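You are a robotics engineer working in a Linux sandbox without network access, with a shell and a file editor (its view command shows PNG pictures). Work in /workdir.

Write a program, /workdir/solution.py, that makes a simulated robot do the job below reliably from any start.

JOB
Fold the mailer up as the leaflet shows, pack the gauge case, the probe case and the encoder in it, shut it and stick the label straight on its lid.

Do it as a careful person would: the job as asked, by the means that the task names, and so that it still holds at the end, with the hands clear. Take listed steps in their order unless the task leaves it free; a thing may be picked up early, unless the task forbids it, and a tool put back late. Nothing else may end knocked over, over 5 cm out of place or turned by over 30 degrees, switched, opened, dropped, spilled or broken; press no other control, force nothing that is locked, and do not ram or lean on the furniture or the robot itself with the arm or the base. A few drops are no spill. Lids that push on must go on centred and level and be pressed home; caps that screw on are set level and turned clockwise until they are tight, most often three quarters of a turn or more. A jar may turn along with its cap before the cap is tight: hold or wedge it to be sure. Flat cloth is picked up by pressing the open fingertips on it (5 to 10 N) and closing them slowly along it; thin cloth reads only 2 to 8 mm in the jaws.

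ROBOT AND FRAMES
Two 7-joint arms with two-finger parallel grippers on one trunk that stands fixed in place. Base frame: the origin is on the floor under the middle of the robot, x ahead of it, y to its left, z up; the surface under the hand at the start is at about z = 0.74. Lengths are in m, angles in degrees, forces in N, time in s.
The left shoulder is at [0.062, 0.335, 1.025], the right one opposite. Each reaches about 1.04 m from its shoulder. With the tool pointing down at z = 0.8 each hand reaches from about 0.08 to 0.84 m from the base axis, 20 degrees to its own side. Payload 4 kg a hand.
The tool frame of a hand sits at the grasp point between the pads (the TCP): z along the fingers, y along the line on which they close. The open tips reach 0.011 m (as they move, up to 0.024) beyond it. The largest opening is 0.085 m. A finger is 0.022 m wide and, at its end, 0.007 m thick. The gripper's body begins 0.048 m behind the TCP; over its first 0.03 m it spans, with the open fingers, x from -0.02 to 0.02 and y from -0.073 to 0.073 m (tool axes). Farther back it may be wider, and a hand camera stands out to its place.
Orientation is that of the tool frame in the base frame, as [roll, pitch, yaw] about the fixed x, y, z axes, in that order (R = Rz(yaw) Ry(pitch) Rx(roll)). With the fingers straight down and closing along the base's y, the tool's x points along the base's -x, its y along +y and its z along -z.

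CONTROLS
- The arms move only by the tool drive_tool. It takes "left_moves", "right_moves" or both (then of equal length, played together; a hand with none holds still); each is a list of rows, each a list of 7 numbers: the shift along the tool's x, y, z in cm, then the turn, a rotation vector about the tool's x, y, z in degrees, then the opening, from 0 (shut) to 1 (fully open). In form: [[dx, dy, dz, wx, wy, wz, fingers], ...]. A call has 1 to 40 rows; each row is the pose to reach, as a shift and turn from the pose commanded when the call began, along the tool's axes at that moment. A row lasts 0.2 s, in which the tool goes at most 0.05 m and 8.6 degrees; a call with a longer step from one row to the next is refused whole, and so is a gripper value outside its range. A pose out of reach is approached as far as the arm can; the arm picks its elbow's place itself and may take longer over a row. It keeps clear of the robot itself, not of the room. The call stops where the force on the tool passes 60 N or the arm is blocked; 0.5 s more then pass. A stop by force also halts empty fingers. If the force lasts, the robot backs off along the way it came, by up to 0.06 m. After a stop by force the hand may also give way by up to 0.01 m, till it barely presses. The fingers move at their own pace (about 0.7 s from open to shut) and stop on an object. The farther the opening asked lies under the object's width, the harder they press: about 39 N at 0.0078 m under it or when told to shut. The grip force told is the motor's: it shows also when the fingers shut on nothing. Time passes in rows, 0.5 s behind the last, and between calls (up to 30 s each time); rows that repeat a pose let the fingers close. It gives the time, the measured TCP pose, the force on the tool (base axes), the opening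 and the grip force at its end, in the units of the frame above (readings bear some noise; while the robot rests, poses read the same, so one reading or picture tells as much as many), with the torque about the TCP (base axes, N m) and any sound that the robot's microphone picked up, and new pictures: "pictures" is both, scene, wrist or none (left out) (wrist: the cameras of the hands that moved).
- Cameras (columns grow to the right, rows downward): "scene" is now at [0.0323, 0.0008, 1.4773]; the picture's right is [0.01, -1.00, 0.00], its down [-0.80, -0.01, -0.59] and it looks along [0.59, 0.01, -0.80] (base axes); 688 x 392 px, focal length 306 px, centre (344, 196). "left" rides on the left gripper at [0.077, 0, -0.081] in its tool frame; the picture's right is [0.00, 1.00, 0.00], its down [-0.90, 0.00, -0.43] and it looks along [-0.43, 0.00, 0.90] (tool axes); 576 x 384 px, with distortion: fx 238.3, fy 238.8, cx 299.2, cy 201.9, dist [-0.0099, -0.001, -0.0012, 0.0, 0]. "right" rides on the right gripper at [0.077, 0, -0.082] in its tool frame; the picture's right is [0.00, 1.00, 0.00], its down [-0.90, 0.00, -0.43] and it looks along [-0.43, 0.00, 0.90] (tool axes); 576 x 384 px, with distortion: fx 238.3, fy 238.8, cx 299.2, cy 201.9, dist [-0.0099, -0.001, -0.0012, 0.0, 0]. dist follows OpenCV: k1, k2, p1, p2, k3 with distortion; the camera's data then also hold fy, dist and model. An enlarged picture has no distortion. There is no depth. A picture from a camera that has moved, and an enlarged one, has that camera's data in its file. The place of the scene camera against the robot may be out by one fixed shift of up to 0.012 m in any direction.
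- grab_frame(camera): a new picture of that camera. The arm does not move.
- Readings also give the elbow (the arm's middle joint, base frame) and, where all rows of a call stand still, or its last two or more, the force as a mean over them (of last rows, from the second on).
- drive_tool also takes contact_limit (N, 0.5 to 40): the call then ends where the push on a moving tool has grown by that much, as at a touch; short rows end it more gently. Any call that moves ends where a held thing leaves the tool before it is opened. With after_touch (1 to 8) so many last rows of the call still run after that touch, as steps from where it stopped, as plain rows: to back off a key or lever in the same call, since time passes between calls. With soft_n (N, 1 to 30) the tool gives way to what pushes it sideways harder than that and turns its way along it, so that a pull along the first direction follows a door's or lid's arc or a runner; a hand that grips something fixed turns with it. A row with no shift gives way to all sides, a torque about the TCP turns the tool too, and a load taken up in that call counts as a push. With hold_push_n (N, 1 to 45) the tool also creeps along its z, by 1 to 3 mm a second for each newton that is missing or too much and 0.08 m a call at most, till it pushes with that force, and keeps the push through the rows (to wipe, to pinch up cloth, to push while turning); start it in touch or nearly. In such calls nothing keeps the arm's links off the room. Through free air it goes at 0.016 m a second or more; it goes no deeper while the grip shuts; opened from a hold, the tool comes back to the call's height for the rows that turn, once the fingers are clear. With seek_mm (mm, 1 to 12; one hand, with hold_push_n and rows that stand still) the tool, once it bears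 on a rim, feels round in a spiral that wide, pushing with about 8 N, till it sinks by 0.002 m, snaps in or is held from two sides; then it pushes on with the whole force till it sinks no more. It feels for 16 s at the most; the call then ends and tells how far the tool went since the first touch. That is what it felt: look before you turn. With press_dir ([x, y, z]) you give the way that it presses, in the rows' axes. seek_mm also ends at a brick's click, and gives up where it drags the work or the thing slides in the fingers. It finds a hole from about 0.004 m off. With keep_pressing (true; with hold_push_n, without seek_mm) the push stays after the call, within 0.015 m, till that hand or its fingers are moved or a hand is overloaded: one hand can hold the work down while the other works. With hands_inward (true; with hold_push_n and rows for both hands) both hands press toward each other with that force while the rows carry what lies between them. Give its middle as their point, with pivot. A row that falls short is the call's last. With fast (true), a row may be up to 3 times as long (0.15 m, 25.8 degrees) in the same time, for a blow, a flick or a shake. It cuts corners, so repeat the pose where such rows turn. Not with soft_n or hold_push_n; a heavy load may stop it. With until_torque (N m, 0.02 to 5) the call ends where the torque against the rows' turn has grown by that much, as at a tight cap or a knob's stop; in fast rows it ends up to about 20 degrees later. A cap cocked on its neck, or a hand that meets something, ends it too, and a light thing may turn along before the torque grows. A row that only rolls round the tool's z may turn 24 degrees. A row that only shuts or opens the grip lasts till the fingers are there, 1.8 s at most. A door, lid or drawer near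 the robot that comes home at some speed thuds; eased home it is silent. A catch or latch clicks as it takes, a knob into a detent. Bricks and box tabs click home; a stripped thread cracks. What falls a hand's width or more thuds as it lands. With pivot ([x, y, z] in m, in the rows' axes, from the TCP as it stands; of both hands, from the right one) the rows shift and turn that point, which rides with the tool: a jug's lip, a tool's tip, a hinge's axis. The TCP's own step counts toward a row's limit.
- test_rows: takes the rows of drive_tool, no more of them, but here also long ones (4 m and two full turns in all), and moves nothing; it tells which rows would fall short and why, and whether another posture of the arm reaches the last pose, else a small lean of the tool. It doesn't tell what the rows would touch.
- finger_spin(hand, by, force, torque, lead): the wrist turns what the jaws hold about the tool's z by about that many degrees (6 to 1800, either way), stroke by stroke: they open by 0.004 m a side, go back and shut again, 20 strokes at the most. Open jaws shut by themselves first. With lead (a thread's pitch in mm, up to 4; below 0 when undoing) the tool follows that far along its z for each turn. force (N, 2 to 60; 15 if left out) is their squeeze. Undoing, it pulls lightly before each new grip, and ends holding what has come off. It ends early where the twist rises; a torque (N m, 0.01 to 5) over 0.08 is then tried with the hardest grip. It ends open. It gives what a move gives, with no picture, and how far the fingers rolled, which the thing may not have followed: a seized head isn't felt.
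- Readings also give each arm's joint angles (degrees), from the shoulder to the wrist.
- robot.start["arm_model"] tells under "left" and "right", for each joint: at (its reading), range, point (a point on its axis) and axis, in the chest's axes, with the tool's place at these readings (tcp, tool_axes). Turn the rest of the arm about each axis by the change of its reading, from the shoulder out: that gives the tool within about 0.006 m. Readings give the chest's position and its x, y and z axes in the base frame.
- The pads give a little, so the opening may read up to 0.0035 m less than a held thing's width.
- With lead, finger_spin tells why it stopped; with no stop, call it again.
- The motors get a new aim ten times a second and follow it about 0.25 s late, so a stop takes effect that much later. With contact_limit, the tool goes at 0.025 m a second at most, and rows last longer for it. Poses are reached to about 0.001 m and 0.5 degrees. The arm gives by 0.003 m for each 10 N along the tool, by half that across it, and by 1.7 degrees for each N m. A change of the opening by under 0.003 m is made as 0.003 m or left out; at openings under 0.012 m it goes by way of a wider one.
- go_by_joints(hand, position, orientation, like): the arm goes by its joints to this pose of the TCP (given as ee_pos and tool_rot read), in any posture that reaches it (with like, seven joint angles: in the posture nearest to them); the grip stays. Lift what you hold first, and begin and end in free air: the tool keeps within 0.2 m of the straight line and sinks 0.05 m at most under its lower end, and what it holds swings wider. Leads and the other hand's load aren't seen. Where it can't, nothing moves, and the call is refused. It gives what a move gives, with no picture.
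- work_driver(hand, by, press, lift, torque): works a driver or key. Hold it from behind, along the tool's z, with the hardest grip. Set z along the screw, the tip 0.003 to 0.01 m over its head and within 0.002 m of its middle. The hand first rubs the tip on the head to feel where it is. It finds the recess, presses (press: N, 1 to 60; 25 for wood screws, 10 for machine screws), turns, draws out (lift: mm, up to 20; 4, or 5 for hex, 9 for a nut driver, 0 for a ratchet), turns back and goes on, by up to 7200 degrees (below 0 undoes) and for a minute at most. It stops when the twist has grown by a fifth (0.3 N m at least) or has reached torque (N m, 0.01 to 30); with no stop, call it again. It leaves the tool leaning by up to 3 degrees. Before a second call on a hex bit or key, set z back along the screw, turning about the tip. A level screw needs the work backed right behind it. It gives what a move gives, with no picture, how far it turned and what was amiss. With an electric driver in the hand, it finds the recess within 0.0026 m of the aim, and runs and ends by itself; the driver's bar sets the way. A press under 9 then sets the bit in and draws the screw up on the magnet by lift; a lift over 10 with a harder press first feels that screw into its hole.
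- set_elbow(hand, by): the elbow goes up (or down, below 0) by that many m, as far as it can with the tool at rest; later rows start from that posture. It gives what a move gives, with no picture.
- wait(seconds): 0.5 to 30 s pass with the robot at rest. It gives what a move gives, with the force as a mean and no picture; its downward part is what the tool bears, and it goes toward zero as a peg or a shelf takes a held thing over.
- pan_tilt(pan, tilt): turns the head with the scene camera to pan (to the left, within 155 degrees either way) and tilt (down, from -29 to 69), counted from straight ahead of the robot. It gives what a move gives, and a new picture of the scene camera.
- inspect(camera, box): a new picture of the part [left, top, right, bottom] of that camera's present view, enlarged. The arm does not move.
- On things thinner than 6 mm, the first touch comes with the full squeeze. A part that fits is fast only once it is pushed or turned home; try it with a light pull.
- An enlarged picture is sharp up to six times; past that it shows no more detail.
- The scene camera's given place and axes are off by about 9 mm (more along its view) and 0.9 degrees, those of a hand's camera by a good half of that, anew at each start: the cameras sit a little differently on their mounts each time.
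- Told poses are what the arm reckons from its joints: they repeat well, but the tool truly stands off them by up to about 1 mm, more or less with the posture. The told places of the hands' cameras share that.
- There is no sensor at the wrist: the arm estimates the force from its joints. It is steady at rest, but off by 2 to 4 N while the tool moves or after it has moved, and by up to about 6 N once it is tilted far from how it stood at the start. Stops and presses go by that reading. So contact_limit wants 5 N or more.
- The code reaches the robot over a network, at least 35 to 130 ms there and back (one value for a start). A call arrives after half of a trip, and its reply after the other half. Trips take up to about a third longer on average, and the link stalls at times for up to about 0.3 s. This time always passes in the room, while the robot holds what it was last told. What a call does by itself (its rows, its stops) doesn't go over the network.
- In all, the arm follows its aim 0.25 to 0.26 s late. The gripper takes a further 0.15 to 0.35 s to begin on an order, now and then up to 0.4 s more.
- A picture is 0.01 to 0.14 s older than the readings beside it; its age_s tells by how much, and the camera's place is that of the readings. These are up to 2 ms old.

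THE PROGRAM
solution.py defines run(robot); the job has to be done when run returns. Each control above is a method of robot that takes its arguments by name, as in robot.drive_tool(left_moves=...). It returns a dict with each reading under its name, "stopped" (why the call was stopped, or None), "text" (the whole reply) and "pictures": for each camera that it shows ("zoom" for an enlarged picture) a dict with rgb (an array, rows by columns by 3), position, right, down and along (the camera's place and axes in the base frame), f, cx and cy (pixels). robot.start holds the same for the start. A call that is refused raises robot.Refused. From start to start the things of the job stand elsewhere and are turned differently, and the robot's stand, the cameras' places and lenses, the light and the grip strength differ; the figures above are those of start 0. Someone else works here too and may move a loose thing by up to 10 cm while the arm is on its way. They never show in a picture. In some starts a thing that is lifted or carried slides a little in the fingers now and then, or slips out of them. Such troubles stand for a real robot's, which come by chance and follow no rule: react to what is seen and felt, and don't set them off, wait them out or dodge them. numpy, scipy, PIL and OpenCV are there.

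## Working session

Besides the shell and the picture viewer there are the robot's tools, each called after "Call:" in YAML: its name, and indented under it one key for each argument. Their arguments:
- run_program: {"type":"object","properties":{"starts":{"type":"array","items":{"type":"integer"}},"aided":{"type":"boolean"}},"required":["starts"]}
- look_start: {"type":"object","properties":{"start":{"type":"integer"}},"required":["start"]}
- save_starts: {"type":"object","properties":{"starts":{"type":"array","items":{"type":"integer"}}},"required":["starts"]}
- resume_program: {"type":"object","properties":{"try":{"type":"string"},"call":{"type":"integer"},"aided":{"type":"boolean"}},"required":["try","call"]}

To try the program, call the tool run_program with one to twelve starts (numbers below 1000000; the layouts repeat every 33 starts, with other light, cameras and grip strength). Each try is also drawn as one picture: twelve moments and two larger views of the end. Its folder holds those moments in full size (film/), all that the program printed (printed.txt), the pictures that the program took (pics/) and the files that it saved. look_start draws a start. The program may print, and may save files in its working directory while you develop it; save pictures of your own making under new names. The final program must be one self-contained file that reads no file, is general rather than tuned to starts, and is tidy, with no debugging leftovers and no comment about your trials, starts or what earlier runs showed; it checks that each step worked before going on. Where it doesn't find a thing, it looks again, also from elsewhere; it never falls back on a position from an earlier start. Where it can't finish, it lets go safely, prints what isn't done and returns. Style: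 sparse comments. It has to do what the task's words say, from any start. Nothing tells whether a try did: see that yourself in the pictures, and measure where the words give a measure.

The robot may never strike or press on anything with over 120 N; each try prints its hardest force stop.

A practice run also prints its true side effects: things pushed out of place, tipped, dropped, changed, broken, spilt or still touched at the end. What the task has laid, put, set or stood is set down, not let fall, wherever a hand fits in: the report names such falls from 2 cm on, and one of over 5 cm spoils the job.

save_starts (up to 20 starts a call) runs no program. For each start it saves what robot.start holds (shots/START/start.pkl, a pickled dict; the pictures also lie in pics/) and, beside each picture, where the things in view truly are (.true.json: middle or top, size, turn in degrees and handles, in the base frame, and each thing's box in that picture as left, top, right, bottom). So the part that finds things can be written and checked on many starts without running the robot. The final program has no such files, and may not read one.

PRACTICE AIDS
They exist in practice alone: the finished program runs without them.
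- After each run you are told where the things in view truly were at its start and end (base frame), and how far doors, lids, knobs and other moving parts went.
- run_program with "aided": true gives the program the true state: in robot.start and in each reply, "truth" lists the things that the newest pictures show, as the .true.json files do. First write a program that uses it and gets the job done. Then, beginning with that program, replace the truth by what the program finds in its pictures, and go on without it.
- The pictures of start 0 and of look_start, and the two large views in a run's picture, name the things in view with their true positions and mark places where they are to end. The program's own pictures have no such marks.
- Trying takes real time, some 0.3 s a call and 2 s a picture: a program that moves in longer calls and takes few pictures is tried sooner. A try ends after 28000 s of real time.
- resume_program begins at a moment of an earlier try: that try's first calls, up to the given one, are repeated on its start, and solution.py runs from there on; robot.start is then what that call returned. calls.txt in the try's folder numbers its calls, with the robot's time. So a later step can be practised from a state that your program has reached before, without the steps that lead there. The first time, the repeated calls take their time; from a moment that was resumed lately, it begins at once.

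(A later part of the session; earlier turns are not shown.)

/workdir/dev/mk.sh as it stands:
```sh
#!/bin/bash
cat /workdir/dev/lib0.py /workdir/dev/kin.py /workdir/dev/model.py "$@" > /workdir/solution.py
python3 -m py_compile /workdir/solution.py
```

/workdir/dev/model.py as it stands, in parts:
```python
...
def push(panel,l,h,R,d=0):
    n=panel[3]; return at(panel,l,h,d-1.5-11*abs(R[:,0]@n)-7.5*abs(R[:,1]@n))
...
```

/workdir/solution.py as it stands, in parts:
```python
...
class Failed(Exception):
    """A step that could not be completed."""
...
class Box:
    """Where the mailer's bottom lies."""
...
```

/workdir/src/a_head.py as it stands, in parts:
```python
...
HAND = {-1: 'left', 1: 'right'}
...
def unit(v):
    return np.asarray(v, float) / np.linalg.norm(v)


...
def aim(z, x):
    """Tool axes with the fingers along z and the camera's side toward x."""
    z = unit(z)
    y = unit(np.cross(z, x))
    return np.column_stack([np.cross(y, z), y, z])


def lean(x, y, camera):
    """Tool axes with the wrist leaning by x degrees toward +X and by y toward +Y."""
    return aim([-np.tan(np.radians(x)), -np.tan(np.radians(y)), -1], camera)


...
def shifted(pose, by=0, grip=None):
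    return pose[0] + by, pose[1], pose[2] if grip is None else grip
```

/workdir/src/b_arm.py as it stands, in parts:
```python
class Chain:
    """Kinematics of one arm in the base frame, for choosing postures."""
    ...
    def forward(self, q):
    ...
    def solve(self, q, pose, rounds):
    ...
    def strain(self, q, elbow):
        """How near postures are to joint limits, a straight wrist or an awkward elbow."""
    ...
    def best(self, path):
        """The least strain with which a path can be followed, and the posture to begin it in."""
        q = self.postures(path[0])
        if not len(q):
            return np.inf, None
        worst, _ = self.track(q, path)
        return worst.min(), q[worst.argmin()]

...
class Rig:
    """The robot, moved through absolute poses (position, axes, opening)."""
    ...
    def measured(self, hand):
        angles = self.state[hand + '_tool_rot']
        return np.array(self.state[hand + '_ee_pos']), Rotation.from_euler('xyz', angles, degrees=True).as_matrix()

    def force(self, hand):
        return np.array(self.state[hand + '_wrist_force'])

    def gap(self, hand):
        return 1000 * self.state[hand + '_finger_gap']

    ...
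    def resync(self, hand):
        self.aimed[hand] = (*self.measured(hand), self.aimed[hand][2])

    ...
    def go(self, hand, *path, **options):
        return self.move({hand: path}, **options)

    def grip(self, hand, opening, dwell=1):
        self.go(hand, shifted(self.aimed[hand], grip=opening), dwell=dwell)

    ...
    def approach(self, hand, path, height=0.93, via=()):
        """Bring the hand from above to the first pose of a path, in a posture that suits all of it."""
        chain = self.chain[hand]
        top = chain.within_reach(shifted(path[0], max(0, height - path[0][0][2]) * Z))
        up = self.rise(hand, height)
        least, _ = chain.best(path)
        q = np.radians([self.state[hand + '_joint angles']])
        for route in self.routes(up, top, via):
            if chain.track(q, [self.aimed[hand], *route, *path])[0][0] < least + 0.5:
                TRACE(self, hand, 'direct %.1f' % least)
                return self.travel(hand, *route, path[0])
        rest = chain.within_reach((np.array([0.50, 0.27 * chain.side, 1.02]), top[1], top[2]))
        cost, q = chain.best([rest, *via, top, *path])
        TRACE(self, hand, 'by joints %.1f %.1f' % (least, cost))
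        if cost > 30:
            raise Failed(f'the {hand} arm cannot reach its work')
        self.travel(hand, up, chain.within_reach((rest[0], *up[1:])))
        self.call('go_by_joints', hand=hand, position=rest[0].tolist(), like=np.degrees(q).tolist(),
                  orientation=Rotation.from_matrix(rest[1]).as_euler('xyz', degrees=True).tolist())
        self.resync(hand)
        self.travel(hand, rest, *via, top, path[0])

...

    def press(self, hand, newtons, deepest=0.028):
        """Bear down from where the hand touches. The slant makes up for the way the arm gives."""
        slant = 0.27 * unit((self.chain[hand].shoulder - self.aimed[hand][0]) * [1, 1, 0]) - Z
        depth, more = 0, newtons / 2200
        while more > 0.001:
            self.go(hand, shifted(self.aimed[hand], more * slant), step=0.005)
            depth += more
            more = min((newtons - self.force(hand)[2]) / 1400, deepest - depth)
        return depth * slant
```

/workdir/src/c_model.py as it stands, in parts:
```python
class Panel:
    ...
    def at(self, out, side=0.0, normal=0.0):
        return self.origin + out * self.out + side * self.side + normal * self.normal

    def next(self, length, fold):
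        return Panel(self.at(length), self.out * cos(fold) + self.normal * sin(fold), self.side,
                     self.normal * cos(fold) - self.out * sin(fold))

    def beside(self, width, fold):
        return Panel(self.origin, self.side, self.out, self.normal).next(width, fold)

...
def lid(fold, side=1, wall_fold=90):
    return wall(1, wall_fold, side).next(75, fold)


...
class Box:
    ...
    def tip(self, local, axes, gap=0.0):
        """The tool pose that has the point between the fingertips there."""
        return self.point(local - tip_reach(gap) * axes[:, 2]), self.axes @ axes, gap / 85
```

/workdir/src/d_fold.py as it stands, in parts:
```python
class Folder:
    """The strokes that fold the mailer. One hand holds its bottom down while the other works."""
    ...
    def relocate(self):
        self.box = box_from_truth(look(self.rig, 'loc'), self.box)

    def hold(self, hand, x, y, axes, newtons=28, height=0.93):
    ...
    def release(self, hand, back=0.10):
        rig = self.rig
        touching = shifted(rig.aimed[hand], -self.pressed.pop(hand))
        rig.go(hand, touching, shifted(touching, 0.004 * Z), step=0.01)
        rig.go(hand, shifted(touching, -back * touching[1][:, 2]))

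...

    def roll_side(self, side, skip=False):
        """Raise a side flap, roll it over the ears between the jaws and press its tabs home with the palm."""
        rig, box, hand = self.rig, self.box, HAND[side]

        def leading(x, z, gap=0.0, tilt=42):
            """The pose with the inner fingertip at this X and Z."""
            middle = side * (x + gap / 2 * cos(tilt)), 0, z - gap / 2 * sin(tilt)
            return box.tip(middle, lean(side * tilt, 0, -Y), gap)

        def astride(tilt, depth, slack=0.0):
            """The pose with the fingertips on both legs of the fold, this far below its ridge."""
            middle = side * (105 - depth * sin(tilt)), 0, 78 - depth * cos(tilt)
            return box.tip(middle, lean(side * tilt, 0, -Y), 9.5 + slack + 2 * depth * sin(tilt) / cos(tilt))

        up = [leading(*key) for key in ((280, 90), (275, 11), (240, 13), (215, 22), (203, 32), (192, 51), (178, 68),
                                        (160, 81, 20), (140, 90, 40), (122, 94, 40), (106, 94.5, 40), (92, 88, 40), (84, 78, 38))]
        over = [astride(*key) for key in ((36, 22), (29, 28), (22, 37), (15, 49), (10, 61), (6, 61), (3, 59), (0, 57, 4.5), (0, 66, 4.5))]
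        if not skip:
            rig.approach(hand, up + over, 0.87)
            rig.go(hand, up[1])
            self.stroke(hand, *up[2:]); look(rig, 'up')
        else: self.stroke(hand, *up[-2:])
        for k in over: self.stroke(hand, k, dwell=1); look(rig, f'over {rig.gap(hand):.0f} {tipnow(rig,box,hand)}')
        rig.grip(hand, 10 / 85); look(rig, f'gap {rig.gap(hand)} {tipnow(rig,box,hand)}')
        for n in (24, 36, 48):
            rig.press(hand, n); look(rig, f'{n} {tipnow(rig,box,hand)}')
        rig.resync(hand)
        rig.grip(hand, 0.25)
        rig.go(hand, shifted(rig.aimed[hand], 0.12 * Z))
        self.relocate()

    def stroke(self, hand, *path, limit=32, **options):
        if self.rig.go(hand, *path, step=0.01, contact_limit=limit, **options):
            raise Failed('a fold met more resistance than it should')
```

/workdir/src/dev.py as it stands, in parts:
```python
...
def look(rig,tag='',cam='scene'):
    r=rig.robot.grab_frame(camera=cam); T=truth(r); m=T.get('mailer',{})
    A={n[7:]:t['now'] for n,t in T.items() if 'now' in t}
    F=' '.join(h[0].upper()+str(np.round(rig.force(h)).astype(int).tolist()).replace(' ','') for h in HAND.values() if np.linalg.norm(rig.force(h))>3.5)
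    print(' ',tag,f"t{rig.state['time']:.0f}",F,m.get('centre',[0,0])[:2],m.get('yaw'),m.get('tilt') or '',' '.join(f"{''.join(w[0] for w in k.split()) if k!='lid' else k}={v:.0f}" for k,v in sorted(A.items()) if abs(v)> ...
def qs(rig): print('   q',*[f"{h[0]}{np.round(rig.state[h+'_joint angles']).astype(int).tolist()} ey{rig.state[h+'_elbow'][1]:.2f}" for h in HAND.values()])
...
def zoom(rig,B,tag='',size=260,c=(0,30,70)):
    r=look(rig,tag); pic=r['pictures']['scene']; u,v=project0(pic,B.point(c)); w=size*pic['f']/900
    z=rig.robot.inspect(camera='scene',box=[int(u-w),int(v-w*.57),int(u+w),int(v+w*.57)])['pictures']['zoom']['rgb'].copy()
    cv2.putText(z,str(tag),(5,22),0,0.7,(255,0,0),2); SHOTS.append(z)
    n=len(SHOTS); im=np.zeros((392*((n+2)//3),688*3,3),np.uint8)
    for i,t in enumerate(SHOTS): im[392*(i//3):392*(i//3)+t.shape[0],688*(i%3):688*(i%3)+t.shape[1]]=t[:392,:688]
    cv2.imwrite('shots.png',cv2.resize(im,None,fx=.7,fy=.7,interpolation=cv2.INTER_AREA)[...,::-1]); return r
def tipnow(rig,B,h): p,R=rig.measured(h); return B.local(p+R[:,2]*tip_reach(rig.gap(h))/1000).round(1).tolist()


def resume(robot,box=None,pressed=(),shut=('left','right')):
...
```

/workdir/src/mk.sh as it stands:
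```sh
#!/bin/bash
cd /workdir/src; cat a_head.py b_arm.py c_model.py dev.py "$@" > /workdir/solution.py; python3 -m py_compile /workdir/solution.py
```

Call:
resume_program:
  try: "038_start9"
  call: 228
  aided: true

```text
start 9: the program ran to its end; ended at 408 s after 37 calls; force stops 1, the hardest at 63 N; side effects: none; picture: runs/039_start9/film.png
truly, at the start (base frame, m): mailer middle [0.535, 0.012, 0.741], turned -88.0 degrees; gauge case middle [0.569, 0.414, 0.748], turned -107.0 degrees; mailer inside top [0.539, 0.012, 0.743], turned -88.0 degrees; probe case middle [0.703, 0.259, 0.748], turned -161.0 degrees; encoder middle [0.857, 0.192, 0.748], turned 159.0 degrees; label middle [0.756, -0.344, 0.815], turned -51.0 degrees; mailer right front ear middle [0.438, -0.128, 0.741], turned to -0.0 degrees (shut 90.0, open 0.0); mailer left front ear middle [0.427, 0.142, 0.741], turned to -0.0 degrees (shut 90.0, open 0.0); mailer right wall top middle [0.543, -0.175, 0.741], turned to 0.0 degrees (shut 90.0, open 0.0); mailer right outer wall middle [0.541, -0.134, 0.741], turned to -0.0 degrees (shut 90.0, open 0.0); mailer right inner wall middle [0.545, -0.215, 0.741], turned to 0.0 degrees (shut 90.0, open 0.0); mailer left wall top middle [0.527, 0.198, 0.741], turned to 0.0 degrees (shut 90.0, open 0.0); mailer left inner wall middle [0.525, 0.239, 0.741], turned to 0.0 degrees (shut 90.0, open 0.0); mailer left outer wall middle [0.529, 0.157, 0.741], turned to -0.0 degrees (shut 90.0, open 0.0); mailer front wall middle [0.431, 0.007, 0.741], turned to 0.0 degrees (shut 90.0, open 0.0); mailer right back ear middle [0.643, -0.119, 0.741], turned to 0.0 degrees (shut 90.0, open 0.0)
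truly, at the end (base frame, m): mailer middle [0.531, 0.016, 0.741], turned -89.0 degrees; gauge case middle [0.569, 0.414, 0.748], turned -107.0 degrees; mailer inside top [0.535, 0.016, 0.743], turned -89.0 degrees; probe case middle [0.703, 0.259, 0.748], turned -161.0 degrees; label middle [0.756, -0.344, 0.815], turned -51.0 degrees; mailer left wall top middle [0.53, 0.121, 0.816], turned to 93.2 degrees (shut 90.0, open 0.0); mailer left lid wing middle [0.601, 0.142, 0.882], turned to 0.9 degrees (shut 90.0, open 0.0); mailer right wall top middle [0.532, -0.09, 0.817], turned to 90.0 degrees (shut 90.0, open 0.0); mailer right lid wing middle [0.604, -0.109, 0.882], turned to 0.1 degrees (shut 90.0, open 0.0); mailer left outer wall middle [0.53, 0.124, 0.779], turned to 89.6 degrees (shut 90.0, open 0.0); mailer left inner wall middle [0.53, 0.117, 0.779], turned to 86.3 degrees (shut 90.0, open 0.0); mailer left back ear middle [0.567, 0.121, 0.778], turned to 89.6 degrees (shut 90.0, open 0.0); mailer left front ear middle [0.493, 0.12, 0.778], turned to 89.6 degrees (shut 90.0, open 0.0); mailer lid middle [0.603, 0.016, 0.881], turned to -2.9 degrees (shut 90.0, open 0.0); mailer right inner wall middle [0.532, -0.086, 0.78], turned to 89.5 degrees (shut 90.0, open 0.0); mailer right outer wall middle [0.532, -0.093, 0.779], turned to 89.6 degrees (shut 90.0, open 0.0)
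truly, parts that move: mailer right front ear turns from 90 (shut) to 0 (open) degrees: -0 at the start, -0 to 89.6 on the way, 89.6 at the end; mailer left front ear turns from 90 (shut) to 0 (open) degrees: -0 at the start, -0 to 90 on the way, 89.6 at the end; mailer right wall top turns from 90 (shut) to 0 (open) degrees: 0 at the start, 0 to 90.2 on the way, 90 at the end; mailer right outer wall turns from 90 (shut) to 0 (open) degrees: -0 at the start, -0 to 89.6 on the way, 89.6 at the end; mailer right inner wall turns from 90 (shut) to 0 (open) degrees: 0 at the start, 0 to 89.5 on the way, 89.5 at the end; mailer left wall top turns from 90 (shut) to 0 (open) degrees: 0 at the start, -0.1 to 95.9 on the way, 93.2 at the end; mailer left inner wall turns from 90 (shut) to 0 (open) degrees: 0 at the start, -0.1 to 109.4 on the way, 86.3 at the end; mailer left outer wall turns from 90 (shut) to 0 (open) degrees: -0 at the start, -0 to 90.3 on the way, 89.6 at the end
  resume t379 R[-1,-3,29] [0.53, 0.013] -89.0  bw=88 fw=90 liw=47 low=83 riw=89 row=90 rwt=90
  over 42 [-92.7, 1.0, 60.3] t383 L[-2,1,4] R[-1,-3,29] [0.53, 0.013] -89.0  bw=88 fw=90 liw=60 low=90 lwt=48 riw=89 row=90 rwt=90
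  over 42 [-92.4, 0.7, 53.7] t384 L[-1,-1,3] R[-1,-2,29] [0.53, 0.013] -89.0  bw=88 fw=90 liw=62 low=90 lwt=59 riw=89 row=90 rwt=90
  over 39 [-91.7, 0.5, 43.8] t385 L[1,0,4] R[-1,-3,29] [0.53, 0.013] -89.0  bw=88 fw=90 liw=61 low=89 lwt=73 riw=89 row=90 rwt=90
  over 35 [-93.1, 0.1, 30.0] t387 R[-1,-3,29] [0.53, 0.013] -89.0  fw=90 liw=66 low=88 lwt=84 riw=89 row=90 rwt=90
  over 30 [-94.8, 0.3, 17.2] t388 L[0,-1,4] R[-1,-3,29] [0.53, 0.013] -89.0  fw=90 liw=64 low=89 lwt=96 riw=89 row=90 rwt=90
  over 24 [-98.5, -0.1, 18.0] t390 L[-1,-3,3] R[0,-2,28] [0.53, 0.014] -89.0  fw=90 liw=79 low=89 lwt=87 riw=89 row=90 rwt=90
  over 16 [-102.9, 0.1, 19.1] t391 L[-2,-2,4] R[0,-2,28] [0.53, 0.014] -89.0  bw=88 fw=90 liw=102 low=90 riw=89 row=90 rwt=90
  over 13 [-104.3, 0.1, 19.6] t392 L[-1,-5,-1] R[0,-2,28] [0.53, 0.014] -89.0  bw=88 fw=90 liw=107 low=90 riw=89 row=90 rwt=90
  over 13 [-104.2, 1.0, 16.5] t393 L[-1,-4,9] R[0,-2,28] [0.53, 0.014] -89.0  bw=88 fw=90 liw=107 low=90 riw=89 row=90 rwt=90
  gap 10.8 [-105.2, 1.2, 15.1] t395 L[-2,-4,7] R[0,-2,28] [0.53, 0.014] -89.0  bw=88 fw=90 liw=109 low=90 riw=89 row=90 rwt=90
   > s click, click 
   > l stopped in row 3 (left hand): the held thing left the tool; the commanded pose is now the measured one [3.0, 1.0, 5.0]
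  24 [-106.7, 1.4, 5.0] t398 L[-1,-1,27] [0.53, 0.015] -89.0  bw=89 fw=90 liw=91 low=90 riw=89 row=90 rwt=90
   > l None [9.0, -4.0, 30.0]
  36 [-106.6, 2.1, 4.3] t399 L[-2,0,54] [0.53, 0.015] -89.0  bw=89 fw=90 liw=86 low=90 riw=90 row=90 rwt=90
   > l stopped in row 3 (left hand): the force on the tool passed its limit at 63 N (the readings are from after the stop); the commanded pose is now the measured one [6.0, -2.0, 23.0]
  48 [-106.8, 3.0, 5.2] t402 L[0,-1,15] [0.531, 0.015] -90.0  bw=89 fw=90 liw=86 low=90 riw=90 row=90 rwt=90
  loc t405  [0.531, 0.016] -89.0  bw=89 fw=90 liw=86 low=90 lwt=93 riw=90 row=90 rwt=90
  rolled t408  [0.531, 0.016] -89.0  liw=86 low=90 lwt=93 lid=-3 riw=90 row=90 rwt=90
```

```bash
cd /workdir
python3 - <<'EOF'
s=open('/workdir/src/d_fold.py').read()
a=s.index("        if not skip:"); b=s.index("    def stroke")
s=s[:a]+'''        rig.approach(hand, up + over, 0.87)
        rig.go(hand, up[1])
        self.stroke(hand, *up[2:]); look(rig, 'up')
        self.stroke(hand, *over, dwell=1); look(rig, 'over')
        rig.grip(hand, 10.5 / 85)
        clicks = rig.clicks
        for _ in range(12):
            if rig.clicks > clicks or rig.force(hand)[2] > 45:
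                break
            rig.go(hand, shifted(rig.aimed[hand], 0.004 * rig.downward(hand)), step=0.002)
        look(rig, f'latch {tipnow(rig,box,hand)}')
        rig.resync(hand)
        rig.grip(hand, 0.25)
        rig.go(hand, shifted(rig.aimed[hand], 0.12 * Z))
        self.relocate()

    def fold_wing(self, side):
        """Push a wing round and pinch it flat on the lid, so that it springs back square."""
        rig, box, hand = self.rig, self.box, HAND[side]
        axes, crease = lean(side * 55, 0, side * X), lid(0, side, 89).beside(97, 0)

        def jaws(out, lead, trail=-8.0, height=60):
            """The pose with the pads this far in front of the lid."""
            return box.tip(crease.at(out, height, (lead + trail) / 2), axes, lead - trail)

        entry = [jaws(110, -30, -30, 100), jaws(52, -30, -30)]
        sweep = [jaws(52, -8), jaws(50, 14), jaws(42, 34), jaws(26, 47), jaws(6, 48), jaws(-12, 42), jaws(-24, 30), jaws(-28, 14, -4), jaws(-28, 2, 2)]
        out = [jaws(-26, 26, -6), jaws(0, 40, -6, 75), jaws(70, 40, -6, 125)]
        rig.approach(hand, entry + sweep + out, 0.95)
        rig.go(hand, entry[1])
        for i,k in enumerate(sweep[:-1]): self.stroke(hand, k); look(rig, f'w{i}')
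        rig.go(hand, sweep[-1], dwell=5); look(rig, f'pinch {rig.gap(hand):.1f}')
        rig.go(hand, *out, step=0.015)
        self.relocate()

    def bend_tuck(self):
        """Take the tuck flap by its edge and bend it forward."""
        rig, box = self.rig, self.box

        def pinch(lid_fold, fold, gap=0.0, out=42):
            flap = lid(lid_fold, 1, 89).next(129.8, fold)
            return box.tip(flap.at(out, 30), aim(-flap.out, X), gap)

        take = [pinch(0, 0, 70, 110), pinch(0, 0, 70), pinch(0, 0)]
        bend = [pinch(-fold / 5, fold) for fold in range(10, 101, 10)]
        out = [pinch(-10, 75), pinch(-3, 55), pinch(-3, 55, 50), pinch(-3, 55, 50, 110)]
        rig.approach('right', take + bend + out, 1.08)
        rig.go('right', *take[1:], dwell=5); look(rig, f"pinched {rig.gap('right')}")
        rig.go('right', *bend[:5], step=0.015); look(rig, 'bent')
        rig.go('right', *bend[5:], step=0.015); zoom(rig, box, 'bent', 300, (0, 30, 130)); qs(rig)
        rig.go('right', *out[:3], step=0.015, dwell=3)
        rig.go('right', out[3])
        self.relocate()

'''+s[b:]
s=s.replace("def roll_side(self, side, skip=False):","def roll_side(self, side):")
open('/workdir/src/d_fold.py','w').write(s)
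s=open('/workdir/src/b_arm.py').read()
a=s.index("    def press(")
s=s[:a]+'''    def downward(self, hand):
        """The way to drive a hand for a plumb push. The slant makes up for the way the arm gives."""
        return 0.27 * unit((self.chain[hand].shoulder - self.aimed[hand][0]) * [1, 1, 0]) - Z

    def press(self, hand, newtons, deepest=0.028):
        """Bear down from where the hand touches."""
        slant, depth, more = self.downward(hand), 0, newtons / 2200
        while more > 0.001:
            self.go(hand, shifted(self.aimed[hand], more * slant), step=0.005)
            depth += more
            more = min((newtons - self.force(hand)[2]) / 1800, deepest - depth)
        return depth * slant

'''
open('/workdir/src/b_arm.py','w').write(s)
s=open('/workdir/src/dev.py').read()
s=s.replace("and not (k.endswith('ear') and 83<v<92.5))","and not ((k.endswith('ear') and 83<v<92.5) or ('wall' in k and 87.5<v<92.5)))")
open('/workdir/src/dev.py','w').write(s)
EOF
cat > src/t1.py <<'EOF'

def run(robot):
    rig,f=resume(robot,shut=['right'])
    f.hold('right',0,-30,lean(15,-15,X),height=.9)
    f.fold_wing(-1); zoom(rig,f.box,'wing',300,(0,30,130)); f.release('right',.15)
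    f.hold('left',0,-30,lean(-15,-15,-X),height=.9)
    f.fold_wing(1); f.bend_tuck(); f.release('left',.15); zoom(rig,f.box,'tuck',300,(0,30,130))
EOF
src/mk.sh d_fold.py t1.py; tail -1 runs/039_start9/calls.txt
```

```text
265 408.1 s inspect
```

Call:
resume_program:
  try: "039_start9"
  call: 265
  aided: true

```text
start 9: the program crashed; ended at 498 s after 68 calls; force stops 3, the hardest at 74 N; side effects: pk mailer front is still touched; picture: runs/040_start9/film.png
truly, at the start (base frame, m): mailer middle [0.535, 0.012, 0.741], turned -88.0 degrees; gauge case middle [0.569, 0.414, 0.748], turned -107.0 degrees; mailer inside top [0.539, 0.012, 0.743], turned -88.0 degrees; probe case middle [0.703, 0.259, 0.748], turned -161.0 degrees; encoder middle [0.857, 0.192, 0.748], turned 159.0 degrees; label middle [0.756, -0.344, 0.815], turned -51.0 degrees; mailer right front ear middle [0.438, -0.128, 0.741], turned to -0.0 degrees (shut 90.0, open 0.0); mailer left front ear middle [0.427, 0.142, 0.741], turned to -0.0 degrees (shut 90.0, open 0.0); mailer right wall top middle [0.543, -0.175, 0.741], turned to 0.0 degrees (shut 90.0, open 0.0); mailer right outer wall middle [0.541, -0.134, 0.741], turned to -0.0 degrees (shut 90.0, open 0.0); mailer right inner wall middle [0.545, -0.215, 0.741], turned to 0.0 degrees (shut 90.0, open 0.0); mailer left wall top middle [0.527, 0.198, 0.741], turned to 0.0 degrees (shut 90.0, open 0.0); mailer left inner wall middle [0.525, 0.239, 0.741], turned to 0.0 degrees (shut 90.0, open 0.0); mailer left outer wall middle [0.529, 0.157, 0.741], turned to -0.0 degrees (shut 90.0, open 0.0); mailer front wall middle [0.431, 0.007, 0.741], turned to 0.0 degrees (shut 90.0, open 0.0); mailer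 right back ear middle [0.643, -0.119, 0.741], turned to 0.0 degrees (shut 90.0, open 0.0)
truly, at the end (base frame, m): mailer middle [0.549, 0.022, 0.742], turned -85.0 degrees; gauge case middle [0.569, 0.414, 0.748], turned -107.0 degrees; mailer inside top [0.553, 0.022, 0.743], turned -85.0 degrees; probe case middle [0.703, 0.259, 0.748], turned -161.0 degrees; encoder middle [0.857, 0.192, 0.748], turned 159.0 degrees; label middle [0.756, -0.344, 0.815], turned -51.0 degrees; mailer front wall middle [0.482, 0.016, 0.779], turned to 90.4 degrees (shut 90.0, open 0.0); mailer left front ear middle [0.504, 0.124, 0.778], turned to 89.6 degrees (shut 90.0, open 0.0); mailer tuck flap middle [0.597, 0.026, 0.98], turned to 0.0 degrees (shut 90.0, open 0.0); mailer left inner wall middle [0.54, 0.123, 0.78], turned to 86.7 degrees (shut 90.0, open 0.0); mailer left wall top middle [0.539, 0.127, 0.817], turned to 92.8 degrees (shut 90.0, open 0.0); mailer left outer wall middle [0.539, 0.13, 0.78], turned to 89.7 degrees (shut 90.0, open 0.0); mailer back wall middle [0.614, 0.027, 0.78], turned to 90.9 degrees (shut 90.0, open 0.0); mailer right inner wall middle [0.557, -0.079, 0.78], turned to 87.5 degrees (shut 90.0, open 0.0); mailer lid middle [0.607, 0.027, 0.882], turned to 4.5 degrees (shut 90.0, open 0.0); mailer right wall top middle [0.557, -0.083, 0.817], turned to 91.9 degrees (shut 90.0, open 0.0)
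truly, parts that move: mailer right front ear turns from 90 (shut) to 0 (open) degrees: -0 at the start, -0 to 89.6 on the way, 89.6 at the end; mailer left front ear turns from 90 (shut) to 0 (open) degrees: -0 at the start, -0 to 90 on the way, 89.6 at the end; mailer right wall top turns from 90 (shut) to 0 (open) degrees: 0 at the start, 0 to 92.2 on the way, 91.9 at the end; mailer right outer wall turns from 90 (shut) to 0 (open) degrees: -0 at the start, -0 to 89.7 on the way, 89.7 at the end; mailer right inner wall turns from 90 (shut) to 0 (open) degrees: 0 at the start, 0 to 90.9 on the way, 87.5 at the end; mailer left wall top turns from 90 (shut) to 0 (open) degrees: 0 at the start, 0 to 95.9 on the way, 92.8 at the end; mailer left inner wall turns from 90 (shut) to 0 (open) degrees: 0 at the start, 0 to 109.4 on the way, 86.7 at the end; mailer left outer wall turns from 90 (shut) to 0 (open) degrees: -0 at the start, -0 to 90.3 on the way, 89.7 at the end
=24
  w5 t442 L[4,11,2] R[-5,-4,31] [0.536, 0.026] -89.0 3 llw=29 lwt=94 lid=26
  w6 t444 R[-2,-2,28] [0.536, 0.026] -89.0 2 llw=15 lwt=94 lid=30
  w7 t445 R[0,-1,28] [0.536, 0.026] -89.0 1 llw=18 lwt=94 lid=23
  pinch 0.0 t447 R[0,-1,28] [0.536, 0.026] -89.0 1 llw=20 lwt=94 lid=20
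  loc t449 L[0,1,-4] R[0,-1,28] [0.536, 0.026] -89.0  liw=86 llw=14 lid=4
  wing t449 L[0,1,-4] R[0,-1,28] [0.536, 0.026] -89.0  liw=86 llw=14 lid=4
   > l by joints 0.1 0.9 
   > l stopped in row 5 (left hand): the force on the tool passed its limit at 69 N (the readings are from after the stop); the commanded pose is now the measured one [4.0, -1.0, 38.0]
  loc t464 L[-2,2,28] [0.545, 0.015] -89.0  liw=86 lwt=93 lid=3
   > r by joints 0.0 0.0 
   > r travel missed [-3.0, -1.0, -2.0]
  w0 t480 L[0,2,27] [0.545, 0.015] -89.0  liw=86 lwt=93
  w1 t481 L[-1,2,27] [0.545, 0.015] -89.0  liw=86 lwt=93 lid=11 rlw=10
  w2 t483 L[-2,2,29] R[2,-3,0] [0.545, 0.015] -89.0 1 liw=86 lwt=93 lid=19 rlw=20
  w3 t484 L[-2,1,28] R[2,-5,0] [0.545, 0.015] -89.0 1 liw=86 lwt=93 lid=22 rlw=31
  w4 t485 L[-1,2,28] R[2,-15,2] [0.545, 0.015] -89.0  liw=86 lwt=93 lid=21 rlw=40
  w5 t487 L[0,4,29] R[-1,-8,0] [0.547, 0.02] -87.0  liw=86 lwt=93 lid=16 riw=87 rlw=72
  w6 t488 L[0,4,30] R[-2,-8,-1] [0.547, 0.021] -86.0  liw=86 lwt=93 lid=4 riw=87 rlw=86
  w7 t489 L[1,5,28] R[0,-7,1] [0.548, 0.022] -86.0  liw=86 lwt=93 riw=87 rlw=88
  pinch 31.7 t491 L[0,5,29] R[-2,-8,0] [0.549, 0.022] -85.0  liw=86 lwt=93 riw=87 rlw=88
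  loc t493 L[1,5,28] [0.549, 0.022] -85.0  liw=87 lwt=93 lid=5 riw=88 rlw=48
   > r direct inf 
   > r travel missed [-14.0, -8.0, 0.0]
Traceback (most recent call last):
  File "solution.py", line 640, in run
    f.fold_wing(1); f.bend_tuck(); f.release('left',.15); zoom(rig,f.box,'tuck',300,(0,30,130))
                    ~~~~~~~~~~~^^
  File "solution.py", line 622, in bend_tuck
    rig.approach('right', take + bend + out, 1.08)
    ~~~~~~~~~~~~^^^^^^^^^^^^^^^^^^^^^^^^^^^^^^^^^^
  File "solution.py", line 245, in approach
    return self.travel(hand, *route, path[0])
           ~~~~~~~~~~~^^^^^^^^^^^^^^^^^^^^^^^
  File "solution.py", line 279, in travel
    raise Failed(f'the {hand} arm did not get through ({stopped})')
<run_path>.Failed: the right arm did not get through (None)
```

```bash
cd /workdir; head -14 runs/040_start9/printed.txt | cut -c1-170; grep -n . runs/040_start9/calls.txt | sed -n '266,276p' | tr '\n' ';'
```

```text
  resume t408  [0.531, 0.016] -89.0  liw=86 lwt=93 lid=-3
   > r direct 0.1 
   > r stopped in row 5 (right hand): the force on the tool passed its limit at 74 N (the readings are from after the stop); the commanded pose is now the measured one [-
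  loc t413 R[0,-2,27] [0.536, 0.026] -89.0  liw=86 lwt=93
   > l by joints 0.1 0.1 
  w0 t435 R[-2,-3,29] [0.536, 0.026] -89.0  liw=86 llw=3 lwt=93
  w1 t437 R[-3,-3,29] [0.536, 0.026] -89.0 1 llw=11 lwt=93 lid=8
  w2 t438 R[-5,-3,30] [0.536, 0.026] -89.0 2 llw=23 lwt=93 lid=14
  w3 t440 L[1,4,0] R[-3,-2,30] [0.536, 0.026] -89.0 2 llw=32 lwt=93 lid=23
  w4 t441 L[1,8,2] R[-4,-3,30] [0.536, 0.026] -89.0 2 llw=32 lwt=93 lid=24
  w5 t442 L[4,11,2] R[-5,-4,31] [0.536, 0.026] -89.0 3 llw=29 lwt=94 lid=26
  w6 t444 R[-2,-2,28] [0.536, 0.026] -89.0 2 llw=15 lwt=94 lid=30
  w7 t445 R[0,-1,28] [0.536, 0.026] -89.0 1 llw=18 lwt=94 lid=23
  pinch 0.0 t447 R[0,-1,28] [0.536, 0.026] -89.0 1 llw=20 lwt=94 lid=20
266:266 408.2 s grab_frame;267:267 409.8 s drive_tool;268:268 411.4 s drive_tool;269:269 412.6 s drive_tool;270:270 413.4 s drive_tool;271:271 413.4 s grab_frame;272:272 416.4 s drive_tool;273:273 430.0 s go_by_joints;274:274 431.7 s drive_tool;275:275 433.1 s drive_tool;276:276 435.3 s drive_tool;
```

View /workdir/runs/040_start9/film.png

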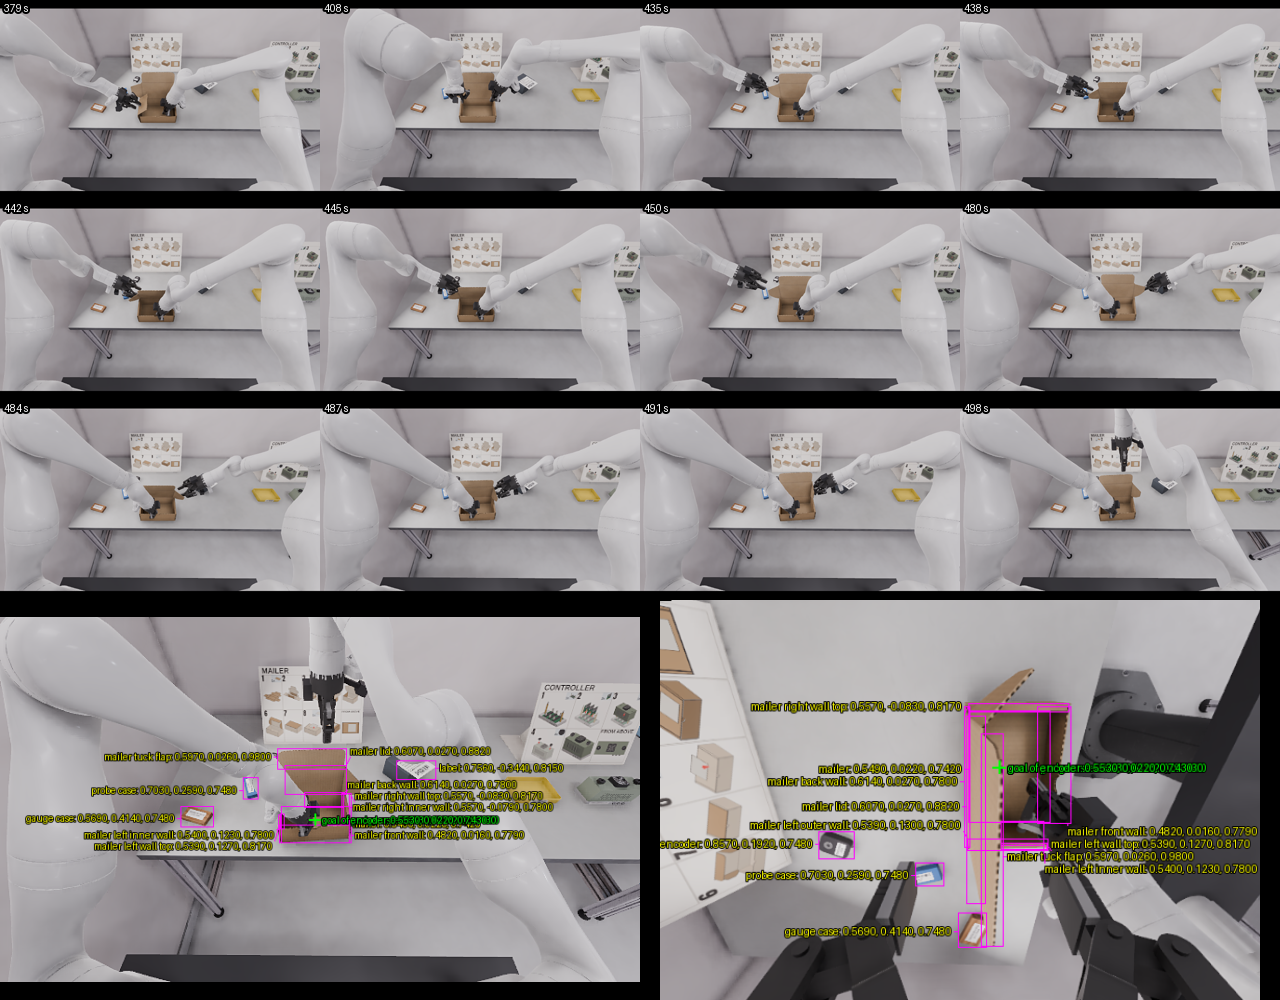

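```bash
cd /workdir; python3 - <<'EOF'
s=open('/workdir/src/d_fold.py').read()
a=s.index("    def fold_wing"); b=s.index("    def stroke")
s=s[:a]+'''    def bend_wing(self, side):
        """Take a wing by its top edge and turn it forward."""
        rig, box, hand = self.rig, self.box, HAND[side]

        def pinch(fold, gap=0.0, height=82):
            wing = lid(0, side, 89).beside(97, fold)
            slope = wing.side + 0.2 * wing.out
            return box.tip(wing.at(42, 82) + (height - 82) * slope, aim(-slope, wing.out), gap)

        take = [pinch(0, 60, 135), pinch(0, 60), pinch(0)]
        bend = [pinch(fold) for fold in range(15, 106, 15)]
        out = [pinch(80), pinch(58), pinch(58, 40), pinch(58, 40, 135)]
        rig.approach(hand, take + bend + out, 0.98)
        rig.go(hand, *take[1:], dwell=5); look(rig, f"pinched {rig.gap(hand)}")
        rig.go(hand, *bend); look(rig, f'bent {rig.gap(hand)}')
        rig.go(hand, *out[:3], dwell=3)
        rig.go(hand, out[3])
        self.relocate()

    def crease_wing(self, side):
        """Pinch a wing flat on the lid, so that it springs back square."""
        rig, box, hand = self.rig, self.box, HAND[side]
        axes, crease = lean(side * 50, 0, side * X), lid(0, side, 89).beside(97, 0)

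        def jaws(out, lead, trail=-10.0, height=62):
            """The pose with the pads this far in front of the lid."""
            return box.tip(crease.at(out, height, (lead + trail) / 2), axes, lead - trail)

        entry = [jaws(110, 34, height=135), jaws(70, 34, height=70)]
        sweep = [jaws(40, 34), jaws(24, 42), jaws(6, 44), jaws(-10, 40), jaws(-22, 30), jaws(-27, 14, -5), jaws(-27, 2, 2)]
        out = [jaws(-26, 26, -6), jaws(0, 40, -6, 75), jaws(70, 40, -6, 125)]
        rig.approach(hand, entry + sweep + out, 0.96)
        rig.go(hand, entry[1])
        for i,k in enumerate(sweep[:-1]): self.stroke(hand, k); look(rig, f'w{i} {np.round(1000*(rig.measured(hand)[0]-k[0]))}')
        rig.go(hand, sweep[-1], dwell=5); look(rig, f'pinch {rig.gap(hand):.1f}')
        rig.go(hand, *out, step=0.015)
        self.relocate()

    def bend_tuck(self):
        """Take the tuck flap by its edge and bend it forward."""
        rig, box = self.rig, self.box

        def pinch(lid_fold, fold, gap=0.0, back=0):
            flap = lid(lid_fold, 1, 89).next(129.8, fold)
            slope = unit(flap.out + 0.8 * X)
            return box.tip(flap.at(38, 30) + back * slope, aim(-slope, X), gap)

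        take = [pinch(0, 0, 70, 70), pinch(0, 0, 70), pinch(0, 0)]
        bend = [pinch(-fold / 6, fold) for fold in range(10, 101, 10)]
        out = [pinch(-10, 75), pinch(-3, 55), pinch(-3, 55, 50), pinch(-3, 55, 50, 70)]
        rig.approach('right', take + bend + out, 1.05)
        rig.go('right', *take[1:], dwell=5); look(rig, f"pinched {rig.gap('right')}")
        rig.go('right', *bend[:5], step=0.015); look(rig, 'bent')
        rig.go('right', *bend[5:], step=0.015); zoom(rig, box, 'bent', 300, (0, 30, 130)); qs(rig)
        rig.go('right', *out[:3], step=0.015, dwell=3)
        rig.go('right', out[3])
        self.relocate()

'''+s[b:]
open('/workdir/src/d_fold.py','w').write(s)
s=open('/workdir/src/b_arm.py').read()
s=s.replace("""        least, _ = chain.best(path)
""","""        least, _ = chain.best(path)
        if least > 30:
            raise Failed(f'the {hand} arm cannot reach its work')
""")
open('/workdir/src/b_arm.py','w').write(s)
EOF
cat > src/t1.py <<'EOF'

def run(robot):
    rig,f=resume(robot,shut=['right'])
    f.hold('right',35,-2,lean(15,-4,X),height=.9)
    f.bend_wing(-1); f.crease_wing(-1); zoom(rig,f.box,'wing',300,(0,30,130)); f.release('right',.15)
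    f.hold('left',-25,0,lean(-5,-20,-Y),height=.96)
    f.bend_wing(1); f.crease_wing(1); f.bend_tuck(); f.release('left',.15); zoom(rig,f.box,'tuck',300,(0,30,130))
EOF
src/mk.sh d_fold.py t1.py
cat > /workdir/dry.py <<'EOF'
"""Dry run: fake robot with ideal tracking, to check reach/strain without the simulator."""
import sys,pickle,numpy as np,importlib.util
from scipy.spatial.transform import Rotation
spec=importlib.util.spec_from_file_location('s','/workdir/solution.py'); S=importlib.util.module_from_spec(spec); spec.loader.exec_module(S)
class Fake:
    class Refused(Exception): pass
    def __init__(s,n=9):
        s.start=pickle.load(open(f'/workdir/shots/{n}/start.pkl','rb')); s.st=dict(s.start); s.ch={h:S.Chain(s.start,h) for h in('left','right')}; s.t=0; s.worst=0
        s.q={h:np.radians([s.start[h+'_joint angles']]) for h in s.ch}
        s.p={h:(np.array(s.start[h+'_ee_pos']),Rotation.from_euler('xyz',s.start[h+'_tool_rot'],degrees=True).as_matrix()) for h in s.ch}
    def rep(s):
        for h in s.ch:
            s.st[h+'_ee_pos']=s.p[h][0].tolist(); s.st[h+'_tool_rot']=Rotation.from_matrix(s.p[h][1]).as_euler('xyz',degrees=True).tolist(); s.st[h+'_joint angles']=np.degrees(s.q[h][0]).tolist()
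        s.st.update(time=s.t,stopped=None,text=''); return dict(s.st)
    def drive_tool(s,**k):
        n=0
        for h in s.ch:
            rows=k.get(h+'_moves')
            if not rows: continue
            p0,R0=s.p[h]; n=len(rows)
            for r in rows:
                s.p[h]=(p0+R0@np.array(r[:3])/100,R0@Rotation.from_rotvec(r[3:6],degrees=True).as_matrix())
                s.q[h],miss,el=s.ch[h].solve(s.q[h],s.p[h],3); c=s.ch[h].strain(s.q[h],el)[0]
                if c>4 or miss[0]>.003: print(f'      ! {h} strain {c:.1f} miss {miss[0]:.3f}',np.round(s.p[h][0],3),np.round(np.degrees(s.q[h][0])))
            s.st[h+'_finger_gap']=rows[-1][6]*.085
        s.t+=n*.2+.6; return s.rep()
    def go_by_joints(s,hand,position,orientation,like):
        s.q[hand]=np.radians([like]); s.p[hand]=(np.array(position),Rotation.from_euler('xyz',orientation,degrees=True).as_matrix()); s.t+=10; return s.rep()
def setup(x=.531,y=.016,yaw=-89,n=9):
    S.look=lambda *a,**k:{}; S.zoom=lambda *a,**k:{}; S.qs=lambda *a:None; S.Folder.relocate=lambda s:None
    S.Rig.press=lambda s,h,n,deepest=0:np.zeros(3)
    r=Fake(n); rig=S.Rig(r); return r,rig,S.Folder(rig,S.Box(x,y,yaw))
EOF
python3 - <<'EOF'
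import sys; sys.path.insert(0,'/workdir')
from dry import *
X,Y,lean=S.X,S.Y,S.lean
r,rig,f=setup()
f.hold('right',35,-2,lean(15,-4,X),height=.9)
for n,a in (('bend_wing',(-1,)),('crease_wing',(-1,)),('release',('right',.15)),('hold',('left',-25,0,lean(-5,-20,-Y),28,.96)),('bend_wing',(1,)),('crease_wing',(1,)),('bend_tuck',())):
    print(n); getattr(f,n)(*a)
EOF
```

```text
   > r direct 0.0 
bend_wing
   > l by joints 0.4 1.9 
crease_wing
   > l by joints 0.0 0.0 
release
hold
   > l by joints 0.0 0.1 
bend_wing
   > r by joints 0.2 0.2 
crease_wing
   > r direct 0.0 
bend_tuck
   > r by joints 0.6 0.6 
```

Call:
resume_program:
  try: "039_start9"
  call: 265
  aided: true

```text
start 9: the program ran to its end; ended at 536 s after 91 calls; force stops 0; side effects: none; picture: runs/041_start9/film.png
truly, at the start (base frame, m): mailer middle [0.535, 0.012, 0.741], turned -88.0 degrees; gauge case middle [0.569, 0.414, 0.748], turned -107.0 degrees; mailer inside top [0.539, 0.012, 0.743], turned -88.0 degrees; probe case middle [0.703, 0.259, 0.748], turned -161.0 degrees; encoder middle [0.857, 0.192, 0.748], turned 159.0 degrees; label middle [0.756, -0.344, 0.815], turned -51.0 degrees; mailer right front ear middle [0.438, -0.128, 0.741], turned to -0.0 degrees (shut 90.0, open 0.0); mailer left front ear middle [0.427, 0.142, 0.741], turned to -0.0 degrees (shut 90.0, open 0.0); mailer right wall top middle [0.543, -0.175, 0.741], turned to 0.0 degrees (shut 90.0, open 0.0); mailer right outer wall middle [0.541, -0.134, 0.741], turned to -0.0 degrees (shut 90.0, open 0.0); mailer right inner wall middle [0.545, -0.215, 0.741], turned to 0.0 degrees (shut 90.0, open 0.0); mailer left wall top middle [0.527, 0.198, 0.741], turned to 0.0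 degrees (shut 90.0, open 0.0); mailer left inner wall middle [0.525, 0.239, 0.741], turned to 0.0 degrees (shut 90.0, open 0.0); mailer left outer wall middle [0.529, 0.157, 0.741], turned to -0.0 degrees (shut 90.0, open 0.0); mailer front wall middle [0.431, 0.007, 0.741], turned to 0.0 degrees (shut 90.0, open 0.0); mailer right back ear middle [0.643, -0.119, 0.741], turned to 0.0 degrees (shut 90.0, open 0.0)
truly, at the end (base frame, m): mailer middle [0.53, 0.015, 0.741], turned -90.0 degrees; gauge case middle [0.569, 0.414, 0.748], turned -107.0 degrees; mailer inside top [0.534, 0.015, 0.743], turned -90.0 degrees; probe case middle [0.703, 0.259, 0.748], turned -161.0 degrees; encoder middle [0.857, 0.192, 0.748], turned 159.0 degrees; mailer tuck flap middle [0.583, 0.015, 0.97], turned to 49.4 degrees (shut 90.0, open 0.0); mailer left lid wing middle [0.573, 0.111, 0.884], turned to 92.6 degrees (shut 90.0, open 0.0); mailer left wall top middle [0.529, 0.12, 0.816], turned to 92.0 degrees (shut 90.0, open 0.0); mailer front wall middle [0.463, 0.015, 0.779], turned to 89.5 degrees (shut 90.0, open 0.0); mailer lid middle [0.602, 0.015, 0.881], turned to -4.5 degrees (shut 90.0, open 0.0); mailer right lid wing middle [0.574, -0.081, 0.884], turned to 92.4 degrees (shut 90.0, open 0.0); mailer left front ear middle [0.493, 0.12, 0.778], turned to 89.6 degrees (shut 90.0, open 0.0); mailer left inner wall middle [0.529, 0.116, 0.779], turned to 87.5 degrees (shut 90.0, open 0.0); mailer left outer wall middle [0.529, 0.124, 0.779], turned to 89.6 degrees (shut 90.0, open 0.0); mailer left back ear middle [0.566, 0.12, 0.778], turned to 89.6 degrees (shut 90.0, open 0.0); mailer right wall top middle [0.53, -0.09, 0.817], turned to 88.6 degrees (shut 90.0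, open 0.0)
truly, parts that move: mailer right front ear turns from 90 (shut) to 0 (open) degrees: -0 at the start, -0 to 89.6 on the way, 89.6 at the end; mailer left front ear turns from 90 (shut) to 0 (open) degrees: -0 at the start, -0 to 89.6 on the way, 89.6 at the end; mailer right wall top turns from 90 (shut) to 0 (open) degrees: 0 at the start, 0 to 90 on the way, 88.6 at the end; mailer right outer wall turns from 90 (shut) to 0 (open) degrees: -0 at the start, -0 to 89.6 on the way, 89.6 at the end; mailer right inner wall turns from 90 (shut) to 0 (open) degrees: 0 at the start, 0 to 90.8 on the way, 90.8 at the end; mailer left wall top turns from 90 (shut) to 0 (open) degrees: 0 at the start, 0 to 93.2 on the way, 92 at the end; mailer left inner wall turns from 90 (shut) to 0 (open) degrees: 0 at the start, 0 to 87.5 on the way, 87.5 at the end; mailer left outer wall turns from 90 (shut) to 0 (open) degrees: -0 at the start, -0 to 89.7 on the way, 89.6 at the end
  resume t408  [0.531, 0.016] -89.0  liw=86 lwt=93 lid=-3
   > r direct 0.0 
  loc t413 R[2,0,27] [0.531, 0.016] -89.0  liw=86 lwt=93
   > l by joints 0.4 1.8 
  pinched 2.9 t426 R[1,-1,28] [0.531, 0.016] -89.0  lwt=93
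  bent 2.9 t430 R[1,-1,28] [0.531, 0.016] -89.0  llw=105 lwt=93
  loc t434 R[0,-1,28] [0.531, 0.016] -89.0  liw=86 llw=52
   > l direct 0.0 
  w0 [ 0. -0.  1.] t440 R[1,-1,28] [0.531, 0.016] -90.0  llw=52 lwt=93
  w1 [0. 0. 1.] t441 R[0,-1,28] [0.531, 0.016] -90.0  llw=72 lwt=93
  w2 [ 0. -0.  1.] t443 R[0,-1,28] [0.531, 0.016] -90.0  llw=92 lwt=93
  w3 [-1. -0.  1.] t444 R[0,-1,28] [0.531, 0.016] -90.0  llw=112 lwt=93 lid=-4
  w4 [-0. -0.  0.] t446 R[0,-1,28] [0.531, 0.016] -90.0  llw=129 lwt=93 lid=-6
  w5 [-0.  0.  1.] t447 R[0,-1,28] [0.531, 0.016] -90.0  llw=154 lwt=93 lid=-3
  pinch 7.6 t449 R[0,-1,28] [0.531, 0.016] -90.0  llw=172 lwt=93
  loc t451 R[0,-2,29] [0.531, 0.016] -89.0  liw=87 llw=93 lid=-4
  wing t451 R[0,-2,29] [0.531, 0.016] -89.0  liw=87 llw=93 lid=-4
   > l by joints 0.0 0.1 
  loc t472 L[0,1,29] [0.531, 0.015] -89.0  liw=87 lwt=93 lid=-4
   > r direct 0.2 
  pinched 2.9 t476 L[0,1,29] [0.531, 0.015] -89.0  liw=87 lwt=93
  bent 2.9 t480 L[0,0,29] [0.531, 0.015] -89.0  liw=87 lwt=93 rlw=105
  loc t484 L[0,0,29] [0.531, 0.015] -89.0  liw=87 lwt=93 rlw=52
   > r by joints 0.0 0.0 
  w0 [ 0. -0.  1.] t500 L[0,0,29] [0.531, 0.015] -89.0  liw=87 lwt=93 rlw=52
  w1 [ 0. -1.  1.] t501 L[0,0,29] [0.531, 0.015] -89.0  liw=87 lwt=93 rlw=71
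  w2 [ 1. -1.  1.] t503 L[0,0,29] [0.531, 0.015] -89.0  liw=87 lwt=93 rlw=92
  w3 [ 0. -1.  1.] t504 L[0,0,29] R[0,-4,-1] [0.531, 0.015] -89.0  liw=87 lwt=93 lid=-4 rlw=112
  w4 [ 1. -1.  1.] t506 L[0,0,29] R[-2,-3,0] [0.531, 0.015] -89.0  liw=87 lwt=93 lid=-7 rlw=128
  w5 [ 0. -1.  1.] t507 L[0,0,29] [0.531, 0.015] -89.0  liw=87 lwt=93 lid=-4 rlw=155
  pinch 7.6 t509 L[0,0,29] [0.531, 0.015] -89.0  liw=87 lwt=93 rlw=172
  loc t511 L[0,0,28] [0.53, 0.015] -90.0  liw=87 rlw=92
   > r by joints 0.6 0.8 
  pinched 2.9 t522 L[0,0,28] [0.53, 0.015] -90.0  liw=87 lid=-2
  bent t526 L[0,0,28] R[-3,-1,5] [0.53, 0.015] -90.0  liw=87 lid=-6 rlw=92 tf=48
  bent t528 L[0,0,27] R[-3,0,6] [0.53, 0.015] -90.0  liw=87 lid=-14 rlw=92 tf=99
   q l[24, 45, -19, 108, 71, 22, 78] ey0.22 r[26, 50, 7, 134, -162, 90, 82] ey-0.20
  loc t532 L[0,0,29] [0.53, 0.015] -90.0  liw=88 tf=50
  tuck t536  [0.53, 0.015] -90.0  liw=88 llw=93 lid=-4 rlw=92 tf=49
```

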